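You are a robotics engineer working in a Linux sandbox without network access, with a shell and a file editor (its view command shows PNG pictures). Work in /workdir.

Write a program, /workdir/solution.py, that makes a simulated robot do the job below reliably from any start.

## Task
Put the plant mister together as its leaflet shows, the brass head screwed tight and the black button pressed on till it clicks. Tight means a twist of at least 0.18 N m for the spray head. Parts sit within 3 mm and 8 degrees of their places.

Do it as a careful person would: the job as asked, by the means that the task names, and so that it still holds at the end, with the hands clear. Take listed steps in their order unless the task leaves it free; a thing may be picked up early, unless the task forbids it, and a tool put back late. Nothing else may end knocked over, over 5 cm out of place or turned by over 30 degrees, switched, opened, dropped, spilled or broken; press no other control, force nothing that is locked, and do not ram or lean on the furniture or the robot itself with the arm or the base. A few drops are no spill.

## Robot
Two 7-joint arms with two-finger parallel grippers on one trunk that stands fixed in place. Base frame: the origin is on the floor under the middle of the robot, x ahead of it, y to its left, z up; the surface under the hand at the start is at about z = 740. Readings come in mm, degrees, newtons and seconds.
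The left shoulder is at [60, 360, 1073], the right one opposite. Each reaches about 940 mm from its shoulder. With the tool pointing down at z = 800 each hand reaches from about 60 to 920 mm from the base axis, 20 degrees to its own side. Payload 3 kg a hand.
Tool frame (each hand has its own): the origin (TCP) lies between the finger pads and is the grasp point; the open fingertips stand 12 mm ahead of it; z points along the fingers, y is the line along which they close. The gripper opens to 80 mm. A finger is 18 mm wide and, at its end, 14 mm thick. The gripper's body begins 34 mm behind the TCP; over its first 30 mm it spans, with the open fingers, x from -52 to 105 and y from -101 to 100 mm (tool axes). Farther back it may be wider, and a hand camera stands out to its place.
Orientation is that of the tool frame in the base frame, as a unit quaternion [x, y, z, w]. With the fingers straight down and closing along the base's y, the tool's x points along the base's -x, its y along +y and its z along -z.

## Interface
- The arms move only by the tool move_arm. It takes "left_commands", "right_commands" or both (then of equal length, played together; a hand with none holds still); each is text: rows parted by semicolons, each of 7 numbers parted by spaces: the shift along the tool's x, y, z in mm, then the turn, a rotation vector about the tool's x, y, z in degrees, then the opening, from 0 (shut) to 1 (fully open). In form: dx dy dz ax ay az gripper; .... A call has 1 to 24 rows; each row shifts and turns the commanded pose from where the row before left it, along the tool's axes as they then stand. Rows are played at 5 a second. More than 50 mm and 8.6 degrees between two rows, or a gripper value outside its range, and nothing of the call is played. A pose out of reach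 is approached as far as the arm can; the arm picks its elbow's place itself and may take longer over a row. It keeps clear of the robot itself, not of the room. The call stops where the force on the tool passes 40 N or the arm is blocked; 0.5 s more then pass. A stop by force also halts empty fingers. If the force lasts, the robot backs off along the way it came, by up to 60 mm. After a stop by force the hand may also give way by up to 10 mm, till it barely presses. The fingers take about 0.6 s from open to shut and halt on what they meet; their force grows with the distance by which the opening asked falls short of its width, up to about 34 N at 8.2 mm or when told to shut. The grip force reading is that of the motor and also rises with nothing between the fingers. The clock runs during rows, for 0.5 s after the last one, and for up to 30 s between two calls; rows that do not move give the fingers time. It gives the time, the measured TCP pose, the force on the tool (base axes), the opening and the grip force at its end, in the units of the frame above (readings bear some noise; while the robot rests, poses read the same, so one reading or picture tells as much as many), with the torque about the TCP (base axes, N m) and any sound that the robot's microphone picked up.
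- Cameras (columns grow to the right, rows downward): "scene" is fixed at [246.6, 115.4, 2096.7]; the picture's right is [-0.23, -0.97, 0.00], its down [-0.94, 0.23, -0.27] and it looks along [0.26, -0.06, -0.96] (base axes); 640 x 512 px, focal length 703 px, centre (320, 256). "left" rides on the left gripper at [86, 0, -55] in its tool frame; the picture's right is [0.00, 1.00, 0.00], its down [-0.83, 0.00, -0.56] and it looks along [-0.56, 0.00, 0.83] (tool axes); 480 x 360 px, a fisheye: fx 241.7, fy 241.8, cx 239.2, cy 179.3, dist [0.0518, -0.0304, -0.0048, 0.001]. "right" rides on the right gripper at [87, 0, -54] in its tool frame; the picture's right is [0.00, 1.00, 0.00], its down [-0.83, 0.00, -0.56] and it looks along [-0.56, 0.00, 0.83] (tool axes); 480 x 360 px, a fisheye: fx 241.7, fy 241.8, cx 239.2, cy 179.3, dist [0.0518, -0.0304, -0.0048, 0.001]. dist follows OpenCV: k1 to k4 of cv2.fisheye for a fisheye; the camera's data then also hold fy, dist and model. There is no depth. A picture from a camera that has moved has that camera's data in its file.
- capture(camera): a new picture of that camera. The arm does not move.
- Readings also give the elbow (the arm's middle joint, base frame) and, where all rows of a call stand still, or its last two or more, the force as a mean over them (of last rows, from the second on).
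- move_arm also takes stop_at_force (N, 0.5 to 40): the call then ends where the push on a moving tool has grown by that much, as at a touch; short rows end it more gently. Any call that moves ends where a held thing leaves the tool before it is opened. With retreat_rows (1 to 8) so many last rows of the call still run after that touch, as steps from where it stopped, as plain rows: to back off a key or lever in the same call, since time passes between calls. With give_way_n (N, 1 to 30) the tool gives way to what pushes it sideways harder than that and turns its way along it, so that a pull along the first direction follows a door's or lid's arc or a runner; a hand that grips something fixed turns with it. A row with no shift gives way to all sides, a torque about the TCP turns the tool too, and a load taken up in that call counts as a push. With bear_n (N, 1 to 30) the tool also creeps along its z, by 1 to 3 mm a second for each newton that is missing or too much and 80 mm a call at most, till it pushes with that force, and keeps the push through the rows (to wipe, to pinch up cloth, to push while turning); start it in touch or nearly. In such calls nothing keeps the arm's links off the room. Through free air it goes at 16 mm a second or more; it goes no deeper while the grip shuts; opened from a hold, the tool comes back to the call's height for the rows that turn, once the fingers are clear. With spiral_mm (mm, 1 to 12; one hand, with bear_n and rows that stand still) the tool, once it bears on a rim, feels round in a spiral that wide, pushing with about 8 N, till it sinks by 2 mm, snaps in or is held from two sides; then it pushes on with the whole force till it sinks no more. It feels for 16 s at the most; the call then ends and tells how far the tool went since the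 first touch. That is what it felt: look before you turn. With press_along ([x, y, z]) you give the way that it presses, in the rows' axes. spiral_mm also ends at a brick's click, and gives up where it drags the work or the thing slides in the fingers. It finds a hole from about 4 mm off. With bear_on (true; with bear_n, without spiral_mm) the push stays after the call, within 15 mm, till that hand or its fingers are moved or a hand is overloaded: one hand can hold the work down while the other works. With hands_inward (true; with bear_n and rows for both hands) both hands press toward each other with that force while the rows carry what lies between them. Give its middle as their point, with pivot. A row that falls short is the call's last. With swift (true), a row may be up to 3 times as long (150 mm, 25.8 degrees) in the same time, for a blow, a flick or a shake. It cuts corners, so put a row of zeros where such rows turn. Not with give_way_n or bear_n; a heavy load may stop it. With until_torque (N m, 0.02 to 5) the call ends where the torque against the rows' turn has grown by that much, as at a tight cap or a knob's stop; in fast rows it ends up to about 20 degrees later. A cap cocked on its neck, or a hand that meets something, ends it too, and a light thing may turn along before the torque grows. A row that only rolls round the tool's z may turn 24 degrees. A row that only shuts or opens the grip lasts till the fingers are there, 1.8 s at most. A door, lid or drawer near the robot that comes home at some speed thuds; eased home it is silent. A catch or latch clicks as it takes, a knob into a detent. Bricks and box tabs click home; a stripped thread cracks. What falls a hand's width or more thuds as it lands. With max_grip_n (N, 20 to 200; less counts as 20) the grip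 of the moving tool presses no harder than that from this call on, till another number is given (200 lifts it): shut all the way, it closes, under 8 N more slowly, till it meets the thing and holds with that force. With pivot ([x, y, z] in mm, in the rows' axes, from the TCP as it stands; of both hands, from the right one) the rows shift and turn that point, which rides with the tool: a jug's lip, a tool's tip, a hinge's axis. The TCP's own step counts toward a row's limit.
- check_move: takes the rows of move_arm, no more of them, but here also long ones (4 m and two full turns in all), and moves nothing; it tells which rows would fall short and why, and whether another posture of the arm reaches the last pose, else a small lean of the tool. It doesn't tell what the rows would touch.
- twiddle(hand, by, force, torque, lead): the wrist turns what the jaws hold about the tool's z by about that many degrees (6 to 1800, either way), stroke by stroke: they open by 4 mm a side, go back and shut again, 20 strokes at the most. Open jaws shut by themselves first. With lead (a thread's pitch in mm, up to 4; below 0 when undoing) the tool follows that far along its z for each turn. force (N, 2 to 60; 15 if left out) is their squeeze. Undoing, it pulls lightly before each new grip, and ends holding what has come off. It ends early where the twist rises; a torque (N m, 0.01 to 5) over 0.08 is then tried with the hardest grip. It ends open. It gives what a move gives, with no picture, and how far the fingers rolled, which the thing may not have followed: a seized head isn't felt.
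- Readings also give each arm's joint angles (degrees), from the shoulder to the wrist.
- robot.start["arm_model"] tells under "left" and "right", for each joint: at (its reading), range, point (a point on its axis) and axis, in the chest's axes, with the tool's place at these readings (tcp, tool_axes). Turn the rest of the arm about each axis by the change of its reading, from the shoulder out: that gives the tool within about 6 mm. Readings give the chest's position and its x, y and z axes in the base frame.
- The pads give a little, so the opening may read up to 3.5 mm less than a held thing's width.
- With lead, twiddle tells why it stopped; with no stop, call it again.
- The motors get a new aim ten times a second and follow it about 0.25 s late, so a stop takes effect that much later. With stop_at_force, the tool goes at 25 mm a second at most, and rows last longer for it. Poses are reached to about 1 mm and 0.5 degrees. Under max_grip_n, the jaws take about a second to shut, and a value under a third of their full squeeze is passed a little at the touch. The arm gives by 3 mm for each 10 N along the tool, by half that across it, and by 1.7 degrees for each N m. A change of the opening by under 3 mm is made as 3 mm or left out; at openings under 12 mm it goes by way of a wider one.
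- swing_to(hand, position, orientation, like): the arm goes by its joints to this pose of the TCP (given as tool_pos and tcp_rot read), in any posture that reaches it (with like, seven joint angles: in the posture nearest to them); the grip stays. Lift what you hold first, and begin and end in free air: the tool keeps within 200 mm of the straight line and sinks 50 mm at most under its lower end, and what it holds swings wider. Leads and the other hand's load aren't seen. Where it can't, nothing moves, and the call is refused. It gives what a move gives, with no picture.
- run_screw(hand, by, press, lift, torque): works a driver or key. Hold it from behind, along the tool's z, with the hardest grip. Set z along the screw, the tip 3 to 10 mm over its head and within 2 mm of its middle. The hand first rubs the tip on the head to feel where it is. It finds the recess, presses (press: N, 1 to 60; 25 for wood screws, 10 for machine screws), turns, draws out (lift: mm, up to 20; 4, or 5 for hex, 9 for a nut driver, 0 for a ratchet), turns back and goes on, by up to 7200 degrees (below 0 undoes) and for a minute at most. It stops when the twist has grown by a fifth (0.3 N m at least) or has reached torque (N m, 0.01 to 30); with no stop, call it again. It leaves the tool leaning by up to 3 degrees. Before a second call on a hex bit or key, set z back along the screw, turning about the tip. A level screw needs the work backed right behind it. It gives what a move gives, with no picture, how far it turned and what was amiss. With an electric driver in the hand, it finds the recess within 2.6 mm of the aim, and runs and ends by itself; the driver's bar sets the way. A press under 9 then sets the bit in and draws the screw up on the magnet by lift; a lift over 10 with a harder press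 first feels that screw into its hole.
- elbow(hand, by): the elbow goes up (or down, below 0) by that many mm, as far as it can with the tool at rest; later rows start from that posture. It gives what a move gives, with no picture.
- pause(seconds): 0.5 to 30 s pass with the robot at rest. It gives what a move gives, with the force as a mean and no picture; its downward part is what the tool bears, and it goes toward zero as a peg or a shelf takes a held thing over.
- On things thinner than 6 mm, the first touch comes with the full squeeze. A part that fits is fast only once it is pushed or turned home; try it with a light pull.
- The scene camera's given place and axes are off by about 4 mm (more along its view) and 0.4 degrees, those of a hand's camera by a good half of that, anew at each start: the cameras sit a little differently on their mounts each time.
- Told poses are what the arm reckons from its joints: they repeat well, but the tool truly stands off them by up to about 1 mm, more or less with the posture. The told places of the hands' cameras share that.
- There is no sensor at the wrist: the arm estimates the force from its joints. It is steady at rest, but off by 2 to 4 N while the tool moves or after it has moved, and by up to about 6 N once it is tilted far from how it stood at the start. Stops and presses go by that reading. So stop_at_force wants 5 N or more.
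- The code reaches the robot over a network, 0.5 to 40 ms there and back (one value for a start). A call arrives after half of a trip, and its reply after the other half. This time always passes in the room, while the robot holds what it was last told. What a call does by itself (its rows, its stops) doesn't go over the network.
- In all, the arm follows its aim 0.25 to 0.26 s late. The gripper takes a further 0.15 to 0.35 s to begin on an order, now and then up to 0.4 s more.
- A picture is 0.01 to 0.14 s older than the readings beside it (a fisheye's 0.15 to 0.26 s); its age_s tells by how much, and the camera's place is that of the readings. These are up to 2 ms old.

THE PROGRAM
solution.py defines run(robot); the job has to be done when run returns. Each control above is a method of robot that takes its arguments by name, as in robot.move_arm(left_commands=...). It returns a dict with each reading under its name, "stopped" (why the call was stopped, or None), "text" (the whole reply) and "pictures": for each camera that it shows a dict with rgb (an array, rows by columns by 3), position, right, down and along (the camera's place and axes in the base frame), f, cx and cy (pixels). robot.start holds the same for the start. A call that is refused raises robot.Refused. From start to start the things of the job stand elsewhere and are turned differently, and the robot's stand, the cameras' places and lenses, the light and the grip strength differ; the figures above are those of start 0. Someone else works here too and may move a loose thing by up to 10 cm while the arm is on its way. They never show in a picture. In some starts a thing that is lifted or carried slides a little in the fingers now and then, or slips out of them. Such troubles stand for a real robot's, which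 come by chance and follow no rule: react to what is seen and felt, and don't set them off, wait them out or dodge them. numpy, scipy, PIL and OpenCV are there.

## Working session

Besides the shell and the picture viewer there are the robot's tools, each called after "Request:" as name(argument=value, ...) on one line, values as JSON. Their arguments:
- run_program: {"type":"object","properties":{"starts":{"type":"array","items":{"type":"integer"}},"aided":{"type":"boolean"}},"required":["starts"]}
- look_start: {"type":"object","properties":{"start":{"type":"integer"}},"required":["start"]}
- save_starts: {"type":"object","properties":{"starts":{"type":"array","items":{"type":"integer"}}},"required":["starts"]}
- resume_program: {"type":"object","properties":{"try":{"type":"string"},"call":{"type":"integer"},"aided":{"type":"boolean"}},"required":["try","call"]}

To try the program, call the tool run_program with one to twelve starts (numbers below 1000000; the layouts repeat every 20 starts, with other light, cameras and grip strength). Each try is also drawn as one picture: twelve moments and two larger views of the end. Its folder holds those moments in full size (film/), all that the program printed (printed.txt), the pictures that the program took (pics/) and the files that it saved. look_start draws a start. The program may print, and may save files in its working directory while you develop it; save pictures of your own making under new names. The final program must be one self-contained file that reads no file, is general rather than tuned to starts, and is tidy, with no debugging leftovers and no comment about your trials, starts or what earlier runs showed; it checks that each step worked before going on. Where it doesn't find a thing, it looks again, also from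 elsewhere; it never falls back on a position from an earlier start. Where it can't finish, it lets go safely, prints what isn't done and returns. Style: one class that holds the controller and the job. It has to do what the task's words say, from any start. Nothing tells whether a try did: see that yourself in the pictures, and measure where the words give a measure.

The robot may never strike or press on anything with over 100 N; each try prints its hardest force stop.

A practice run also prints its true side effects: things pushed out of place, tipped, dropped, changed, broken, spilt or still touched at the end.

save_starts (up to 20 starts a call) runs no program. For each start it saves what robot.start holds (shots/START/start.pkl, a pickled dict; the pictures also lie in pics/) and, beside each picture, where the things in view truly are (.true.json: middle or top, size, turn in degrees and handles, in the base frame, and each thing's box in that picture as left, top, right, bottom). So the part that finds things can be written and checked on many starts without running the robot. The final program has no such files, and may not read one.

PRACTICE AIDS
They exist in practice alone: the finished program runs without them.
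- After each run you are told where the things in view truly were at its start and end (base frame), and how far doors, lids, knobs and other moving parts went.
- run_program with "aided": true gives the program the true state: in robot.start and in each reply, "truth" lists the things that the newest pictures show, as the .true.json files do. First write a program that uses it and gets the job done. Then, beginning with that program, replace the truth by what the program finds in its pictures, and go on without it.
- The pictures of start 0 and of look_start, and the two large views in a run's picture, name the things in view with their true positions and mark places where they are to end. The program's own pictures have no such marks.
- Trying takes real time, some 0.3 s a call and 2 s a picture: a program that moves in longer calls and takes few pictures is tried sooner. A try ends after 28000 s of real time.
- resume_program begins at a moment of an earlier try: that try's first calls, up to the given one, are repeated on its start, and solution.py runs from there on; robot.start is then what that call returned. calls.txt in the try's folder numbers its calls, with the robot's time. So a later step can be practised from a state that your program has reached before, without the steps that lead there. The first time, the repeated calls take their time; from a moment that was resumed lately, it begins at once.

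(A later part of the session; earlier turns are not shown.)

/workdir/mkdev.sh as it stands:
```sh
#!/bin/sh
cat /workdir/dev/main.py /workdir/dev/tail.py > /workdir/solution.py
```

Request:
run_program(starts=[104,105,106,107,108,109,110,111,112,113])

```text
start 104: the program ran to its end; ended at 435 s after 324 calls; force stops 0; side effects: none; picture: runs/049_start104/film.png
truly, at the start (base frame, mm): mister bottle middle [685.0, 141.0, 797.0], turned -60.0 degrees; pump barrel middle [646.0, 41.0, 807.0], turned -108.0 degrees; pump spring middle [629.0, -5.0, 788.0], turned -108.0 degrees; pump plunger middle [614.0, -53.0, 793.0], turned -108.0 degrees; spray head middle [668.0, -158.0, 756.0], turned 61.0 degrees; thumb button middle [447.0, -66.0, 748.0], turned 96.0 degrees; clear pane middle [637.0, -469.0, 803.0], turned 0.0 degrees; pump parts holder middle [629.0, -5.0, 761.0], turned -108.0 degrees; mister leaflet middle [886.0, -29.0, 873.0], turned -92.0 degrees; corner post middle [487.0, -460.0, 819.0], turned 0.0 degrees; clear pane middle [637.0, -513.0, 803.0], turned 0.0 degrees; corner post middle [487.0, -510.0, 819.0], turned -90.0 degrees; clear pane middle [637.0, -557.0, 803.0], turned 0.0 degrees; pane holder middle [637.0, -535.0, 753.0], turned -90.0 degrees; corner post middle [487.0, -560.0, 819.0], turned -90.0 degrees
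truly, at the end (base frame, mm): mister bottle middle [556.0, 165.0, 797.0], turned 99.0 degrees; pump plunger middle [557.0, 164.0, 881.0], turned 85.0 degrees; spray head middle [567.0, 166.0, 861.0], turned -173.0 degrees; thumb button middle [556.0, 164.0, 911.0], turned 110.0 degrees; corner post middle [487.0, -460.0, 819.0], turned 0.0 degrees; corner post middle [487.0, -510.0, 819.0], turned -90.0 degrees; corner post middle [487.0, -560.0, 819.0], turned -90.0 degrees; corner post middle [487.0, -610.0, 819.0], turned -180.0 degrees; post holder middle [487.0, -535.0, 753.0], turned -90.0 degrees; clear pane middle [637.0, -469.0, 803.0], turned 0.0 degrees; clear pane middle [637.0, -513.0, 803.0], turned 0.0 degrees; clear pane middle [637.0, -557.0, 803.0], turned 0.0 degrees; clear pane middle [637.0, -601.0, 803.0], turned 0.0 degrees; pane holder middle [637.0, -535.0, 753.0], turned -90.0 degrees
The mister is put together.

start 105: the program ran to its end; ended at 413 s after 314 calls; force stops 0; side effects: none; picture: runs/049_start105/film.png
truly, at the start (base frame, mm): mister bottle middle [473.0, 182.0, 797.0], turned -9.0 degrees; pump barrel middle [639.0, 121.0, 807.0], turned -86.0 degrees; pump spring middle [642.0, 71.0, 788.0], turned -86.0 degrees; pump plunger middle [645.0, 22.0, 793.0], turned -86.0 degrees; spray head middle [484.0, 13.0, 756.0], turned 171.0 degrees; thumb button middle [558.0, -37.0, 748.0], turned 146.0 degrees; pump parts holder middle [642.0, 71.0, 761.0], turned -86.0 degrees; corner post middle [487.0, -360.0, 819.0], turned 0.0 degrees; clear pane middle [637.0, -369.0, 803.0], turned 0.0 degrees; mister leaflet middle [892.0, 45.0, 873.0], turned -79.0 degrees; clear pane middle [637.0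, -413.0, 803.0], turned 0.0 degrees; corner post middle [487.0, -410.0, 819.0], turned -90.0 degrees
truly, at the end (base frame, mm): mister bottle middle [523.0, 202.0, 797.0], turned 20.0 degrees; pump plunger middle [523.0, 202.0, 881.0], turned -66.0 degrees; spray head middle [534.0, 202.0, 861.0], turned 180.0 degrees; thumb button middle [523.0, 202.0, 911.0], turned 142.0 degrees; corner post middle [487.0, -460.0, 819.0], turned -90.0 degrees; corner post middle [487.0, -510.0, 819.0], turned 180.0 degrees; corner post middle [487.0, -410.0, 819.0], turned -90.0 degrees; corner post middle [487.0, -360.0, 819.0], turned 0.0 degrees; post holder middle [487.0, -435.0, 753.0], turned -90.0 degrees; clear pane middle [637.0, -501.0, 803.0], turned 0.0 degrees; clear pane middle [637.0, -457.0, 803.0], turned 0.0 degrees; clear pane middle [637.0, -413.0, 803.0], turned 0.0 degrees; clear pane middle [637.0, -369.0, 803.0], turned 0.0 degrees; pane holder middle [637.0, -435.0, 753.0], turned -90.0 degrees
The mister is put together.

start 106: the program ran to its end; ended at 607 s after 434 calls; force stops 0; side effects: none; picture: runs/049_start106/film.png
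truly, at the start (base frame, mm): mister bottle middle [500.0, -18.0, 797.0], turned 111.0 degrees; pump barrel middle [648.0, 117.0, 807.0], turned -113.0 degrees; pump spring middle [628.0, 72.0, 788.0], turned -113.0 degrees; pump plunger middle [608.0, 26.0, 793.0], turned -113.0 degrees; spray head middle [534.0, -124.0, 756.0], turned -167.0 degrees; thumb button middle [593.0, -259.0, 748.0], turned 31.0 degrees; pump parts holder middle [628.0, 72.0, 761.0], turned -113.0 degrees; corner post middle [487.0, -460.0, 819.0], turned 0.0 degrees; clear pane middle [637.0, -469.0, 803.0], turned 0.0 degrees; corner post middle [487.0, -510.0, 819.0], turned -90.0 degrees; clear pane middle [637.0, -513.0, 803.0], turned 0.0 degrees; corner post middle [487.0, -560.0, 819.0], turned -90.0 degrees
truly, at the end (base frame, mm): mister bottle middle [523.0, -5.0, 797.0], turned 120.0 degrees; pump plunger middle [523.0, -4.0, 881.0], turned -37.0 degrees; spray head middle [533.0, -8.0, 861.0], turned 165.0 degrees; thumb button middle [522.0, -4.0, 911.0], turned 48.0 degrees; corner post middle [487.0, -460.0, 819.0], turned 0.0 degrees; corner post middle [487.0, -510.0, 819.0], turned -90.0 degrees; corner post middle [487.0, -560.0, 819.0], turned -90.0 degrees; corner post middle [487.0, -610.0, 819.0], turned 180.0 degrees; post holder middle [487.0, -535.0, 753.0], turned -90.0 degrees; clear pane middle [637.0, -469.0, 803.0], turned 0.0 degrees; clear pane middle [637.0, -513.0, 803.0], turned 0.0 degrees; clear pane middle [637.0, -557.0, 803.0], turned 0.0 degrees; clear pane middle [637.0, -601.0, 803.0], turned 0.0 degrees; pane holder middle [637.0, -535.0, 753.0], turned -90.0 degrees
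Trying again: the left hand was stopped: stopped in row 4 (left hand): the held thing left the tool; the commanded pose is now the measured one.
Trying again: the head is 1 mm over its seat and took 0.24 N m.
The mister is put together.

start 107: the program ran to its end; ended at 332 s after 226 calls; force stops 0; side effects: none; picture: runs/049_start107/film.png
truly, at the start (base frame, mm): mister bottle middle [598.0, -101.0, 797.0], turned 15.0 degrees; pump barrel middle [519.0, 89.0, 807.0], turned -67.0 degrees; pump spring middle [536.0, 43.0, 788.0], turned -67.0 degrees; pump plunger middle [555.0, -3.0, 793.0], turned -67.0 degrees; spray head middle [640.0, -324.0, 756.0], turned 3.0 degrees; thumb button middle [711.0, -131.0, 748.0], turned -47.0 degrees; corner post middle [487.0, -460.0, 819.0], turned 0.0 degrees; corner post middle [487.0, -510.0, 819.0], turned -90.0 degrees; clear pane middle [637.0, -469.0, 803.0], turned 0.0 degrees; clear pane middle [637.0, -513.0, 803.0], turned 0.0 degrees; corner post middle [487.0, -560.0, 819.0], turned -90.0 degrees; clear pane middle [637.0, -557.0, 803.0], turned 0.0 degrees; corner post middle [487.0, -610.0, 819.0], turned -180.0 degrees; clear pane middle [637.0, -601.0, 803.0], turned 0.0 degrees; post holder middle [487.0, -535.0, 753.0], turned -90.0 degrees; pane holder middle [637.0, -535.0, 753.0], turned -90.0 degrees
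truly, at the end (base frame, mm): mister bottle middle [538.0, -162.0, 797.0], turned 12.0 degrees; pump barrel middle [537.0, -162.0, 811.0], turned -78.0 degrees; pump plunger middle [537.0, -162.0, 881.0], turned -78.0 degrees; spray head middle [490.0, 208.0, 756.0], turned 80.0 degrees; thumb button middle [711.0, -131.0, 748.0], turned -47.0 degrees; pump parts holder middle [536.0, 43.0, 761.0], turned -67.0 degrees
Trying again: the right hand was stopped: stopped in row 5 (right hand): the held thing left the tool; the commanded pose is now the measured one.
Trying again: the right hand was stopped: stopped in row 4 (right hand): the arm was blocked (forearm on something outside); the commanded pose is now the measured one.
Trying again: the right hand fell 122 mm short.
Trying again: the right hand fell 122 mm short.
Trying again: the right hand fell 122 mm short.
Stopped: the right hand fell 122 mm short. Not done: the head put on, the head screwed tight, the button clicked on.
The hands are not clear: the right hand fell 122 mm short.

start 108: the program ran to its end; ended at 615 s after 404 calls; force stops 0; side effects: none; picture: runs/049_start108/film.png
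truly, at the start (base frame, mm): mister bottle middle [668.0, 62.0, 797.0], turned -125.0 degrees; pump barrel middle [741.0, 259.0, 807.0], turned -105.0 degrees; pump spring middle [727.0, 212.0, 788.0], turned -105.0 degrees; pump plunger middle [714.0, 164.0, 793.0], turned -105.0 degrees; spray head middle [531.0, -107.0, 756.0], turned -113.0 degrees; thumb button middle [577.0, -3.0, 748.0], turned -99.0 degrees; corner post middle [587.0, -360.0, 819.0], turned 0.0 degrees; clear pane middle [737.0, -369.0, 803.0], turned 0.0 degrees; corner post middle [587.0, -410.0, 819.0], turned -90.0 degrees; clear pane middle [737.0, -413.0, 803.0], turned 0.0 degrees; corner post middle [587.0, -460.0, 819.0], turned -90.0 degrees; pump parts holder middle [727.0, 212.0, 761.0], turned -105.0 degrees; clear pane middle [737.0, -457.0, 803.0], turned 0.0 degrees; post holder middle [587.0, -435.0, 753.0], turned -90.0 degrees; pane holder middle [737.0, -435.0, 753.0], turned -90.0 degrees; corner post middle [587.0, -510.0, 819.0], turned -180.0 degrees
truly, at the end (base frame, mm): mister bottle middle [676.0, 71.0, 797.0], turned -120.0 degrees; pump plunger middle [676.0, 71.0, 881.0], turned -122.0 degrees; spray head middle [687.0, 72.0, 861.0], turned -172.0 degrees; thumb button middle [676.0, 71.0, 911.0], turned -97.0 degrees; corner post middle [587.0, -460.0, 819.0], turned -90.0 degrees; corner post middle [587.0, -510.0, 819.0], turned -180.0 degrees; corner post middle [587.0, -410.0, 819.0], turned -90.0 degrees; corner post middle [587.0, -360.0, 819.0], turned 0.0 degrees; post holder middle [587.0, -435.0, 753.0], turned -90.0 degrees; clear pane middle [737.0, -501.0, 803.0], turned 0.0 degrees; clear pane middle [737.0, -457.0, 803.0], turned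 0.0 degrees; clear pane middle [737.0, -413.0, 803.0], turned 0.0 degrees; clear pane middle [737.0, -369.0, 803.0], turned 0.0 degrees
Trying again: the left hand was stopped: stopped in row 5 (left hand): the held thing left the tool; the commanded pose is now the measured one.
Trying again: the left hand was stopped: stopped in row 5 (left hand): the held thing left the tool; the commanded pose is now the measured one.
The mister is put together.

start 109: the program ran to its end; ended at 393 s after 306 calls; force stops 0; side effects: none; picture: runs/049_start109/film.png
truly, at the start (base frame, mm): mister bottle middle [654.0, -205.0, 797.0], turned -36.0 degrees; pump barrel middle [507.0, 82.0, 807.0], turned -114.0 degrees; pump spring middle [486.0, 37.0, 788.0], turned -114.0 degrees; pump plunger middle [466.0, -9.0, 793.0], turned -114.0 degrees; spray head middle [594.0, -298.0, 756.0], turned -28.0 degrees; thumb button middle [614.0, 7.0, 748.0], turned -119.0 degrees; corner post middle [487.0, -460.0, 819.0], turned 0.0 degrees; corner post middle [487.0, -510.0, 819.0], turned -90.0 degrees; corner post middle [487.0, -560.0, 819.0], turned -90.0 degrees; clear pane middle [637.0, -469.0, 803.0], turned 0.0 degrees; clear pane middle [637.0, -513.0, 803.0], turned 0.0 degrees; corner post middle [487.0, -610.0, 819.0], turned 180.0 degrees; clear pane middle [637.0, -557.0, 803.0], turned 0.0 degrees; post holder middle [487.0, -535.0, 753.0], turned -90.0 degrees; clear pane middle [637.0, -601.0, 803.0], turned 0.0 degrees; pane holder middle [637.0, -535.0, 753.0], turned -90.0 degrees
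truly, at the end (base frame, mm): mister bottle middle [602.0, -127.0, 797.0], turned 112.0 degrees; pump plunger middle [603.0, -128.0, 881.0], turned 23.0 degrees; spray head middle [611.0, -134.0, 861.0], turned 142.0 degrees; thumb button middle [603.0, -128.0, 911.0], turned -129.0 degrees; corner post middle [487.0, -460.0, 819.0], turned 0.0 degrees; corner post middle [487.0, -510.0, 819.0], turned -90.0 degrees; corner post middle [487.0, -560.0, 819.0], turned -90.0 degrees; corner post middle [487.0, -610.0, 819.0], turned 180.0 degrees; post holder middle [487.0, -535.0, 753.0], turned -90.0 degrees; clear pane middle [637.0, -469.0, 803.0], turned 0.0 degrees; clear pane middle [637.0, -513.0, 803.0], turned 0.0 degrees; clear pane middle [637.0, -557.0, 803.0], turned 0.0 degrees; clear pane middle [637.0, -601.0, 803.0], turned 0.0 degrees; pane holder middle [637.0, -535.0, 753.0], turned -90.0 degrees
The mister is put together.

start 110: the program ran to its end; ended at 453 s after 334 calls; force stops 0; side effects: none; picture: runs/049_start110/film.png
truly, at the start (base frame, mm): mister bottle middle [670.0, 93.0, 797.0], turned 178.0 degrees; pump barrel middle [593.0, 268.0, 807.0], turned -64.0 degrees; pump spring middle [614.0, 223.0, 788.0], turned -64.0 degrees; pump plunger middle [635.0, 178.0, 793.0], turned -64.0 degrees; spray head middle [733.0, -164.0, 756.0], turned 79.0 degrees; thumb button middle [756.0, -9.0, 748.0], turned -79.0 degrees; pump parts holder middle [614.0, 223.0, 761.0], turned -64.0 degrees; corner post middle [587.0, -310.0, 819.0], turned 0.0 degrees; corner post middle [587.0, -360.0, 819.0], turned -90.0 degrees; clear pane middle [737.0, -319.0, 803.0], turned 0.0 degrees; corner post middle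 [587.0, -410.0, 819.0], turned -90.0 degrees; clear pane middle [737.0, -363.0, 803.0], turned 0.0 degrees; corner post middle [587.0, -460.0, 819.0], turned -180.0 degrees; clear pane middle [737.0, -407.0, 803.0], turned 0.0 degrees; post holder middle [587.0, -385.0, 753.0], turned -90.0 degrees; clear pane middle [737.0, -451.0, 803.0], turned 0.0 degrees
truly, at the end (base frame, mm): mister bottle middle [632.0, 24.0, 797.0], turned -76.0 degrees; pump plunger middle [631.0, 24.0, 881.0], turned 28.0 degrees; spray head middle [642.0, 20.0, 861.0], turned 159.0 degrees; thumb button middle [631.0, 24.0, 911.0], turned -84.0 degrees; corner post middle [587.0, -460.0, 819.0], turned -180.0 degrees; corner post middle [587.0, -410.0, 819.0], turned -90.0 degrees; corner post middle [587.0, -360.0, 819.0], turned -90.0 degrees; corner post middle [587.0, -310.0, 819.0], turned 0.0 degrees; post holder middle [587.0, -385.0, 753.0], turned -90.0 degrees; clear pane middle [737.0, -451.0, 803.0], turned 0.0 degrees; clear pane middle [737.0, -407.0, 803.0], turned 0.0 degrees
The mister is put together.

start 111: the program ran to its end; ended at 456 s after 329 calls; force stops 0; side effects: none; picture: runs/049_start111/film.png
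truly, at the start (base frame, mm): mister bottle middle [547.0, -19.0, 797.0], turned 141.0 degrees; pump barrel middle [577.0, 205.0, 807.0], turned -69.0 degrees; pump spring middle [594.0, 158.0, 788.0], turned -69.0 degrees; pump plunger middle [612.0, 112.0, 793.0], turned -69.0 degrees; spray head middle [633.0, -123.0, 756.0], turned -65.0 degrees; thumb button middle [683.0, -38.0, 748.0], turned 54.0 degrees; clear pane middle [637.0, -419.0, 803.0], turned 0.0 degrees; corner post middle [487.0, -410.0, 819.0], turned 0.0 degrees; clear pane middle [637.0, -463.0, 803.0], turned 0.0 degrees; corner post middle [487.0, -460.0, 819.0], turned -90.0 degrees; clear pane middle [637.0, -507.0, 803.0], turned 0.0 degrees; corner post middle [487.0, -510.0, 819.0], turned -90.0 degrees; pane holder middle [637.0, -485.0, 753.0], turned -90.0 degrees; clear pane middle [637.0, -551.0, 803.0], turned 0.0 degrees; post holder middle [487.0, -485.0, 753.0], turned -90.0 degrees; pump parts holder middle [594.0, 158.0, 761.0], turned -69.0 degrees
truly, at the end (base frame, mm): mister bottle middle [569.0, -8.0, 797.0], turned -29.0 degrees; pump plunger middle [569.0, -8.0, 881.0], turned 168.0 degrees; spray head middle [580.0, -10.0, 861.0], turned 169.0 degrees; thumb button middle [570.0, -8.0, 911.0], turned 51.0 degrees; corner post middle [487.0, -460.0, 819.0], turned -90.0 degrees; corner post middle [487.0, -510.0, 819.0], turned -90.0 degrees; corner post middle [487.0, -410.0, 819.0], turned 0.0 degrees; corner post middle [487.0, -560.0, 819.0], turned -180.0 degrees; post holder middle [487.0, -485.0, 753.0], turned -90.0 degrees; clear pane middle [637.0, -463.0, 803.0], turned 0.0 degrees; clear pane middle [637.0, -507.0, 803.0], turned 0.0 degrees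; clear pane middle [637.0, -419.0, 803.0], turned 0.0 degrees; clear pane middle [637.0, -551.0, 803.0], turned 0.0 degrees; pane holder middle [637.0, -485.0, 753.0], turned -90.0 degrees
The mister is put together.

start 112: the program ran to its end; ended at 384 s after 289 calls; force stops 0; side effects: none; picture: runs/049_start112/film.png
truly, at the start (base frame, mm): mister bottle middle [563.0, 17.0, 797.0], turned 175.0 degrees; pump barrel middle [757.0, 162.0, 807.0], turned -90.0 degrees; pump spring middle [756.0, 113.0, 788.0], turned -90.0 degrees; pump plunger middle [755.0, 63.0, 793.0], turned -90.0 degrees; spray head middle [607.0, -97.0, 756.0], turned 12.0 degrees; thumb button middle [617.0, -174.0, 748.0], turned 175.0 degrees; corner post middle [537.0, -410.0, 819.0], turned 0.0 degrees; corner post middle [537.0, -460.0, 819.0], turned -90.0 degrees; corner post middle [537.0, -510.0, 819.0], turned -90.0 degrees; clear pane middle [687.0, -419.0, 803.0], turned 0.0 degrees; clear pane middle [687.0, -463.0, 803.0], turned 0.0 degrees; post holder middle [537.0, -485.0, 753.0], turned -90.0 degrees; corner post middle [537.0, -560.0, 819.0], turned 180.0 degrees; pump parts holder middle [756.0, 113.0, 761.0], turned -90.0 degrees; clear pane middle [687.0, -507.0, 803.0], turned 0.0 degrees
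truly, at the end (base frame, mm): mister bottle middle [574.0, 14.0, 797.0], turned -65.0 degrees; pump plunger middle [575.0, 14.0, 881.0], turned 86.0 degrees; spray head middle [585.0, 11.0, 861.0], turned 166.0 degrees; thumb button middle [575.0, 14.0, 911.0], turned -176.0 degrees; corner post middle [537.0, -460.0, 819.0], turned -90.0 degrees; corner post middle [537.0, -510.0, 819.0], turned -90.0 degrees; corner post middle [537.0, -410.0, 819.0], turned 0.0 degrees; corner post middle [537.0, -560.0, 819.0], turned 180.0 degrees; post holder middle [537.0, -485.0, 753.0], turned -90.0 degrees; clear pane middle [687.0, -463.0, 803.0], turned 0.0 degrees; clear pane middle [687.0, -507.0, 803.0], turned 0.0 degrees; clear pane middle [687.0, -419.0, 803.0], turned 0.0 degrees; clear pane middle [687.0, -551.0, 803.0], turned 0.0 degrees; pane holder middle [687.0, -485.0, 753.0], turned -90.0 degrees
The mister is put together.

start 113: the program ran to its end; ended at 388 s after 291 calls; force stops 0; side effects: none; picture: runs/049_start113/film.png
truly, at the start (base frame, mm): mister bottle middle [611.0, -92.0, 797.0], turned 124.0 degrees; pump barrel middle [780.0, 151.0, 807.0], turned -109.0 degrees; pump spring middle [763.0, 105.0, 788.0], turned -109.0 degrees; pump plunger middle [747.0, 58.0, 793.0], turned -109.0 degrees; spray head middle [786.0, -256.0, 756.0], turned 15.0 degrees; thumb button middle [774.0, -131.0, 748.0], turned 98.0 degrees; corner post middle [587.0, -460.0, 819.0], turned 0.0 degrees; corner post middle [587.0, -510.0, 819.0], turned -90.0 degrees; clear pane middle [737.0, -469.0, 803.0], turned 0.0 degrees; corner post middle [587.0, -560.0, 819.0], turned -90.0 degrees; clear pane middle [737.0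, -513.0, 803.0], turned 0.0 degrees; clear pane middle [737.0, -557.0, 803.0], turned 0.0 degrees; post holder middle [587.0, -535.0, 753.0], turned -90.0 degrees; corner post middle [587.0, -610.0, 819.0], turned -180.0 degrees; pump parts holder middle [763.0, 105.0, 761.0], turned -109.0 degrees; pane holder middle [737.0, -535.0, 753.0], turned -90.0 degrees
truly, at the end (base frame, mm): mister bottle middle [629.0, -74.0, 797.0], turned -91.0 degrees; pump plunger middle [629.0, -74.0, 881.0], turned 75.0 degrees; spray head middle [639.0, -78.0, 861.0], turned 159.0 degrees; thumb button middle [629.0, -75.0, 911.0], turned 102.0 degrees; corner post middle [587.0, -460.0, 819.0], turned 0.0 degrees; corner post middle [587.0, -510.0, 819.0], turned -90.0 degrees; corner post middle [587.0, -560.0, 819.0], turned -90.0 degrees; corner post middle [587.0, -610.0, 819.0], turned -180.0 degrees; post holder middle [587.0, -535.0, 753.0], turned -90.0 degrees; clear pane middle [737.0, -469.0, 803.0], turned 0.0 degrees; clear pane middle [737.0, -513.0, 803.0], turned 0.0 degrees; clear pane middle [737.0, -557.0, 803.0], turned 0.0 degrees
The mister is put together.
```

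View /workdir/runs/049_start107/film.png

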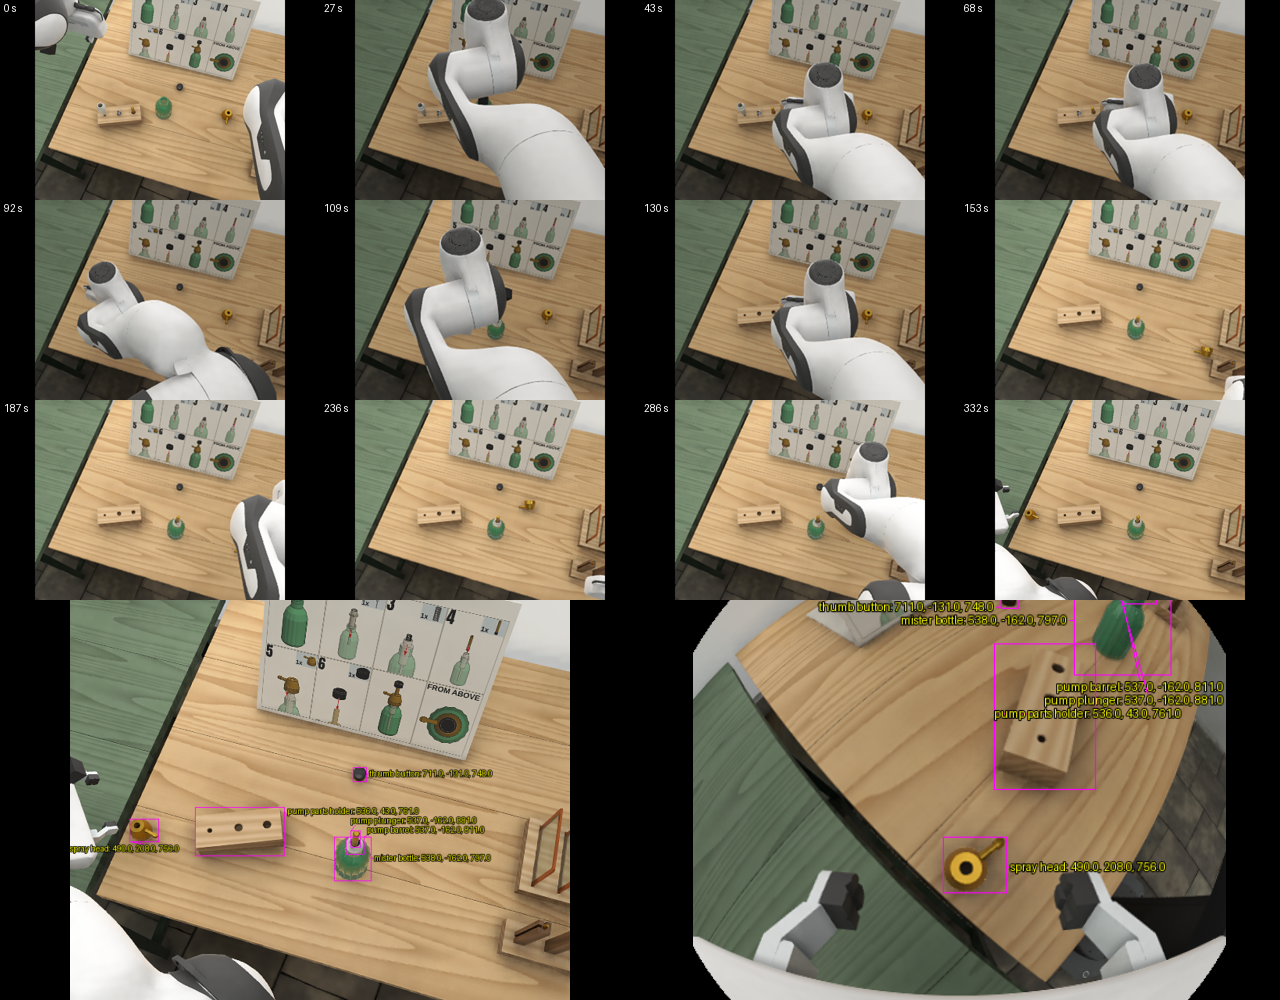

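```bash
cd /workdir; ./mkdev.sh
```

```text
(no output)
```

Request:
run_program(starts=[107,106], aided=true)

```text
start 107: the program ran to its end; ended at 406 s after 307 calls; force stops 0; side effects: none; picture: runs/050_start107/film.png
truly, at the start (base frame, mm): mister bottle middle [598.0, -101.0, 797.0], turned 15.0 degrees; pump barrel middle [519.0, 89.0, 807.0], turned -67.0 degrees; pump spring middle [536.0, 43.0, 788.0], turned -67.0 degrees; pump plunger middle [555.0, -3.0, 793.0], turned -67.0 degrees; spray head middle [640.0, -324.0, 756.0], turned 3.0 degrees; thumb button middle [711.0, -131.0, 748.0], turned -47.0 degrees; corner post middle [487.0, -460.0, 819.0], turned 0.0 degrees; corner post middle [487.0, -510.0, 819.0], turned -90.0 degrees; clear pane middle [637.0, -469.0, 803.0], turned 0.0 degrees; clear pane middle [637.0, -513.0, 803.0], turned 0.0 degrees; corner post middle [487.0, -560.0, 819.0], turned -90.0 degrees; clear pane middle [637.0, -557.0, 803.0], turned 0.0 degrees; corner post middle [487.0, -610.0, 819.0], turned -180.0 degrees; clear pane middle [637.0, -601.0, 803.0], turned 0.0 degrees; post holder middle [487.0, -535.0, 753.0], turned -90.0 degrees; pane holder middle [637.0, -535.0, 753.0], turned -90.0 degrees
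truly, at the end (base frame, mm): mister bottle middle [553.0, -150.0, 797.0], turned 171.0 degrees; pump plunger middle [553.0, -149.0, 881.0], turned 91.0 degrees; spray head middle [563.0, -153.0, 861.0], turned 160.0 degrees; thumb button middle [553.0, -149.0, 911.0], turned -63.0 degrees; corner post middle [487.0, -460.0, 819.0], turned 0.0 degrees; corner post middle [487.0, -510.0, 819.0], turned -90.0 degrees; corner post middle [487.0, -560.0, 819.0], turned -90.0 degrees; corner post middle [487.0, -610.0, 819.0], turned -180.0 degrees; post holder middle [487.0, -535.0, 753.0], turned -90.0 degrees; clear pane middle [637.0, -469.0, 803.0], turned 0.0 degrees; clear pane middle [637.0, -513.0, 803.0], turned 0.0 degrees; clear pane middle [637.0, -557.0, 803.0], turned 0.0 degrees; clear pane middle [637.0, -601.0, 803.0], turned 0.0 degrees; pane holder middle [637.0, -535.0, 753.0], turned -90.0 degrees
The mister is put together.

start 106: the program ran to its end; ended at 397 s after 290 calls; force stops 0; side effects: none; picture: runs/050_start106/film.png
truly, at the start (base frame, mm): mister bottle middle [500.0, -18.0, 797.0], turned 111.0 degrees; pump barrel middle [648.0, 117.0, 807.0], turned -113.0 degrees; pump spring middle [628.0, 72.0, 788.0], turned -113.0 degrees; pump plunger middle [608.0, 26.0, 793.0], turned -113.0 degrees; spray head middle [534.0, -124.0, 756.0], turned -167.0 degrees; thumb button middle [593.0, -259.0, 748.0], turned 31.0 degrees; pump parts holder middle [628.0, 72.0, 761.0], turned -113.0 degrees; corner post middle [487.0, -460.0, 819.0], turned 0.0 degrees; clear pane middle [637.0, -469.0, 803.0], turned 0.0 degrees; corner post middle [487.0, -510.0, 819.0], turned -90.0 degrees; clear pane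 middle [637.0, -513.0, 803.0], turned 0.0 degrees; corner post middle [487.0, -560.0, 819.0], turned -90.0 degrees
truly, at the end (base frame, mm): mister bottle middle [516.0, -10.0, 797.0], turned 124.0 degrees; pump plunger middle [516.0, -9.0, 881.0], turned -108.0 degrees; spray head middle [527.0, -14.0, 861.0], turned 162.0 degrees; thumb button middle [516.0, -10.0, 911.0], turned 49.0 degrees; corner post middle [487.0, -460.0, 819.0], turned 0.0 degrees; corner post middle [487.0, -510.0, 819.0], turned -90.0 degrees; corner post middle [487.0, -560.0, 819.0], turned -90.0 degrees; corner post middle [487.0, -610.0, 819.0], turned 180.0 degrees; post holder middle [487.0, -535.0, 753.0], turned -90.0 degrees; clear pane middle [637.0, -469.0, 803.0], turned 0.0 degrees; clear pane middle [637.0, -513.0, 803.0], turned 0.0 degrees; clear pane middle [637.0, -557.0, 803.0], turned 0.0 degrees; clear pane middle [637.0, -601.0, 803.0], turned 0.0 degrees; pane holder middle [637.0, -535.0, 753.0], turned -90.0 degrees
The mister is put together.
```

```bash
cd /workdir; sed -n 175,228p runs/049_start107/calls.txt | tr '\n' ';'; ls runs/049_start107 runs/049_start107/pics | head -60 | tr '\n' ' '; cat > solution.py <<'E'
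import numpy as np
def run(robot):
    print(robot.start['text'])
    r=robot.check_move(right_commands='0 0 -50 0 0 0 1') if hasattr(robot,'check_move') else None
    print(r['text'][:600])
E
```

```text
175 245.4 s capture;176 248.6 s move_arm;177 249.3 s move_arm;178 251.9 s move_arm;179 252.9 s pause;180 252.9 s capture;181 254.3 s move_arm;182 255.3 s pause;183 255.3 s capture;184 271.0 s move_arm;185 272.6 s move_arm;186 273.6 s pause;187 273.6 s capture;188 275.2 s move_arm;189 277.9 s move_arm;190 279.4 s move_arm;191 280.4 s pause;192 280.4 s capture;193 282.2 s move_arm;194 284.9 s move_arm;195 286.4 s move_arm;196 287.4 s pause;197 287.5 s capture;198 292.1 s move_arm;199 294.9 s move_arm;200 296.6 s move_arm;201 297.5 s move_arm;202 298.8 s move_arm;203 300.0 s move_arm;204 302.8 s move_arm;205 307.5 s move_arm;206 308.4 s move_arm;207 309.9 s move_arm;208 312.7 s move_arm;209 316.4 s move_arm;210 318.7 s move_arm;211 319.8 s move_arm;212 320.9 s move_arm;213 322.0 s move_arm;214 322.7 s move_arm;215 323.4 s move_arm;216 324.2 s move_arm;217 324.9 s move_arm;218 325.6 s move_arm;219 326.4 s move_arm;220 327.1 s move_arm;221 327.9 s move_arm;222 328.6 s move_arm;223 329.3 s move_arm;224 330.1 s move_arm;225 330.8 s move_arm;226 331.5 s move_arm;runs/049_start107: calls.txt film film.png pics printed.txt solution.py  runs/049_start107/pics: 000_left.json 000_left.png 000_right.json 000_right.png 000_scene.json 000_scene.png 004_left.json 004_left.png 008_left.json 008_left.png 013_right.json 013_right.png 016_right.json 016_right.png 021_right.json 021_right.png 024_right.json 024_right.png 039_right.json 039_right.png 045_right.json 045_right.png 048_right.json 048_right.png 057_right.json 057_right.png 067_right.json 067_right.png 073_right.json 073_right.png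 077_right.json 077_right.png 086_right.json 086_right.png 097_right.json 097_right.png 101_right.json 101_right.png 105_right.json 105_right.png 114_right.json 114_right.png 122_right.json 122_right.png 128_right.json 128_right.png 131_right.json 131_right.png 144_left.json 144_left.png 148_left.json 
```

```bash
cd /workdir; cat > solution.py <<'E'
import numpy as np
def run(robot):
    s=robot.start
    print({k:s[k] for k in s if k.startswith('right_') and 'force' not in k and 'moment' not in k}, s.get('stopped'), s['text'].split('right_elbow')[-1][:400])
E
```

```text
(no output)
```

Request:
resume_program(try="049_start107", call=214)

```text
start 107: the program ran to its end; ended at 323 s after 0 calls; force stops 0; side effects: none; picture: runs/051_start107/film.png
truly, at the start (base frame, mm): mister bottle middle [598.0, -101.0, 797.0], turned 15.0 degrees; pump barrel middle [519.0, 89.0, 807.0], turned -67.0 degrees; pump spring middle [536.0, 43.0, 788.0], turned -67.0 degrees; pump plunger middle [555.0, -3.0, 793.0], turned -67.0 degrees; spray head middle [640.0, -324.0, 756.0], turned 3.0 degrees; thumb button middle [711.0, -131.0, 748.0], turned -47.0 degrees; corner post middle [487.0, -460.0, 819.0], turned 0.0 degrees; corner post middle [487.0, -510.0, 819.0], turned -90.0 degrees; clear pane middle [637.0, -469.0, 803.0], turned 0.0 degrees; clear pane middle [637.0, -513.0, 803.0], turned 0.0 degrees; corner post middle [487.0, -560.0, 819.0], turned -90.0 degrees; clear pane middle [637.0, -557.0, 803.0], turned 0.0 degrees; corner post middle [487.0, -610.0, 819.0], turned -180.0 degrees; clear pane middle [637.0, -601.0, 803.0], turned 0.0 degrees; post holder middle [487.0, -535.0, 753.0], turned -90.0 degrees; pane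 holder middle [637.0, -535.0, 753.0], turned -90.0 degrees
truly, at the end (base frame, mm): mister bottle middle [538.0, -162.0, 797.0], turned 12.0 degrees; pump barrel middle [537.0, -162.0, 811.0], turned -78.0 degrees; pump spring middle [537.0, -161.0, 834.0], turned -49.0 degrees; pump plunger middle [537.0, -162.0, 881.0], turned -78.0 degrees; spray head middle [490.0, 208.0, 756.0], turned 80.0 degrees; thumb button middle [711.0, -131.0, 748.0], turned -47.0 degrees; pump parts holder middle [536.0, 43.0, 761.0], turned -67.0 degrees
{'right_tool_pos': [481.2, 240.2, 888.4], 'right_tcp_rot': [0.824, -0.361, 0.401, 0.176], 'right_width': 79.9, 'right_joint angles': [62.7, 64.8, 8.9, 49.1, -53.4, 95.0, -54.9], 'right_elbow': [196.0, -69.0, 1134.0]} None : [196.0, -69.0, 1134.0]
right hand out of reach, approached as far as the arm can: row 1 (row 1: the arm would meet the other arm; short by 30.0 mm and 0.0 degrees)
right joints allow a turn about the tool's z of: [160.0, -150.0]
chest position: [-0.0, -0.1, 1073.1]
chest axes: [[1.0, 0.0, 0.0], [0.0, 1.0, 0.0], [0.0, 0.0, 1.0]]
hardest press of base, trunk or arm so far: 45 N
stops so far: 2
```

Request:
resume_program(try="049_start107", call=209)

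```text
start 107: the program ran to its end; ended at 316 s after 0 calls; force stops 0; side effects: mister head is still touched; picture: runs/052_start107/film.png
truly, at the start (base frame, mm): mister bottle middle [598.0, -101.0, 797.0], turned 15.0 degrees; pump barrel middle [519.0, 89.0, 807.0], turned -67.0 degrees; pump spring middle [536.0, 43.0, 788.0], turned -67.0 degrees; pump plunger middle [555.0, -3.0, 793.0], turned -67.0 degrees; spray head middle [640.0, -324.0, 756.0], turned 3.0 degrees; thumb button middle [711.0, -131.0, 748.0], turned -47.0 degrees; corner post middle [487.0, -460.0, 819.0], turned 0.0 degrees; corner post middle [487.0, -510.0, 819.0], turned -90.0 degrees; clear pane middle [637.0, -469.0, 803.0], turned 0.0 degrees; clear pane middle [637.0, -513.0, 803.0], turned 0.0 degrees; corner post middle [487.0, -560.0, 819.0], turned -90.0 degrees; clear pane middle [637.0, -557.0, 803.0], turned 0.0 degrees; corner post middle [487.0, -610.0, 819.0], turned -180.0 degrees; clear pane middle [637.0, -601.0, 803.0], turned 0.0 degrees; post holder middle [487.0, -535.0, 753.0], turned -90.0 degrees; pane holder middle [637.0, -535.0, 753.0], turned -90.0 degrees
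truly, at the end (base frame, mm): mister bottle middle [538.0, -162.0, 797.0], turned 12.0 degrees; pump barrel middle [537.0, -162.0, 811.0], turned -78.0 degrees; pump spring middle [537.0, -161.0, 834.0], turned -49.0 degrees; pump plunger middle [537.0, -162.0, 881.0], turned -78.0 degrees; spray head middle [497.0, 207.0, 763.0], turned 60.0 degrees; thumb button middle [711.0, -131.0, 748.0], turned -47.0 degrees; pump parts holder middle [536.0, 43.0, 761.0], turned -67.0 degrees
{'right_tool_pos': [500.2, 219.6, 754.5], 'right_tcp_rot': [0.823, -0.361, 0.401, 0.176], 'right_width': 37.0, 'right_joint angles': [61.0, 79.0, 8.2, 42.4, -55.1, 88.1, -51.1], 'right_elbow': [208.0, -69.0, 1053.0]} None : [208.0, -69.0, 1053.0]
right joints allow a turn about the tool's z of: [170.0, -160.0]
chest position: [-0.1, -0.2, 1073.1]
chest axes: [[1.0, 0.0, 0.0001], [0.0, 1.0, 0.0001], [-0.0001, -0.0001, 1.0]]
hardest press of base, trunk or arm so far: 45 N
stops so far: 2
```

```bash
cd /workdir; sed -n 131,175p runs/049_start107/calls.txt | tr '\n' ';'
```

```text
131 170.4 s pause;132 170.5 s capture;133 187.3 s move_arm;134 188.6 s move_arm;135 189.6 s pause;136 189.6 s capture;137 191.0 s move_arm;138 193.5 s move_arm;139 194.6 s move_arm;140 195.6 s pause;141 195.7 s capture;142 196.6 s move_arm;143 199.4 s move_arm;144 200.5 s move_arm;145 201.5 s pause;146 201.6 s capture;147 205.8 s move_arm;148 210.4 s move_arm;149 211.3 s move_arm;150 213.7 s move_arm;151 214.6 s move_arm;152 215.9 s move_arm;153 217.6 s move_arm;154 219.7 s move_arm;155 221.9 s move_arm;156 223.5 s move_arm;157 224.5 s move_arm;158 225.4 s move_arm;159 226.1 s move_arm;160 226.8 s move_arm;161 227.6 s move_arm;162 228.7 s move_arm;163 229.8 s move_arm;164 230.8 s move_arm;165 231.9 s move_arm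;166 233.4 s move_arm;167 236.4 s move_arm;168 238.6 s swing_to;169 239.3 s move_arm;170 242.0 s move_arm;171 243.0 s pause;172 243.0 s capture;173 244.4 s move_arm;174 245.4 s pause;175 245.4 s capture;
```

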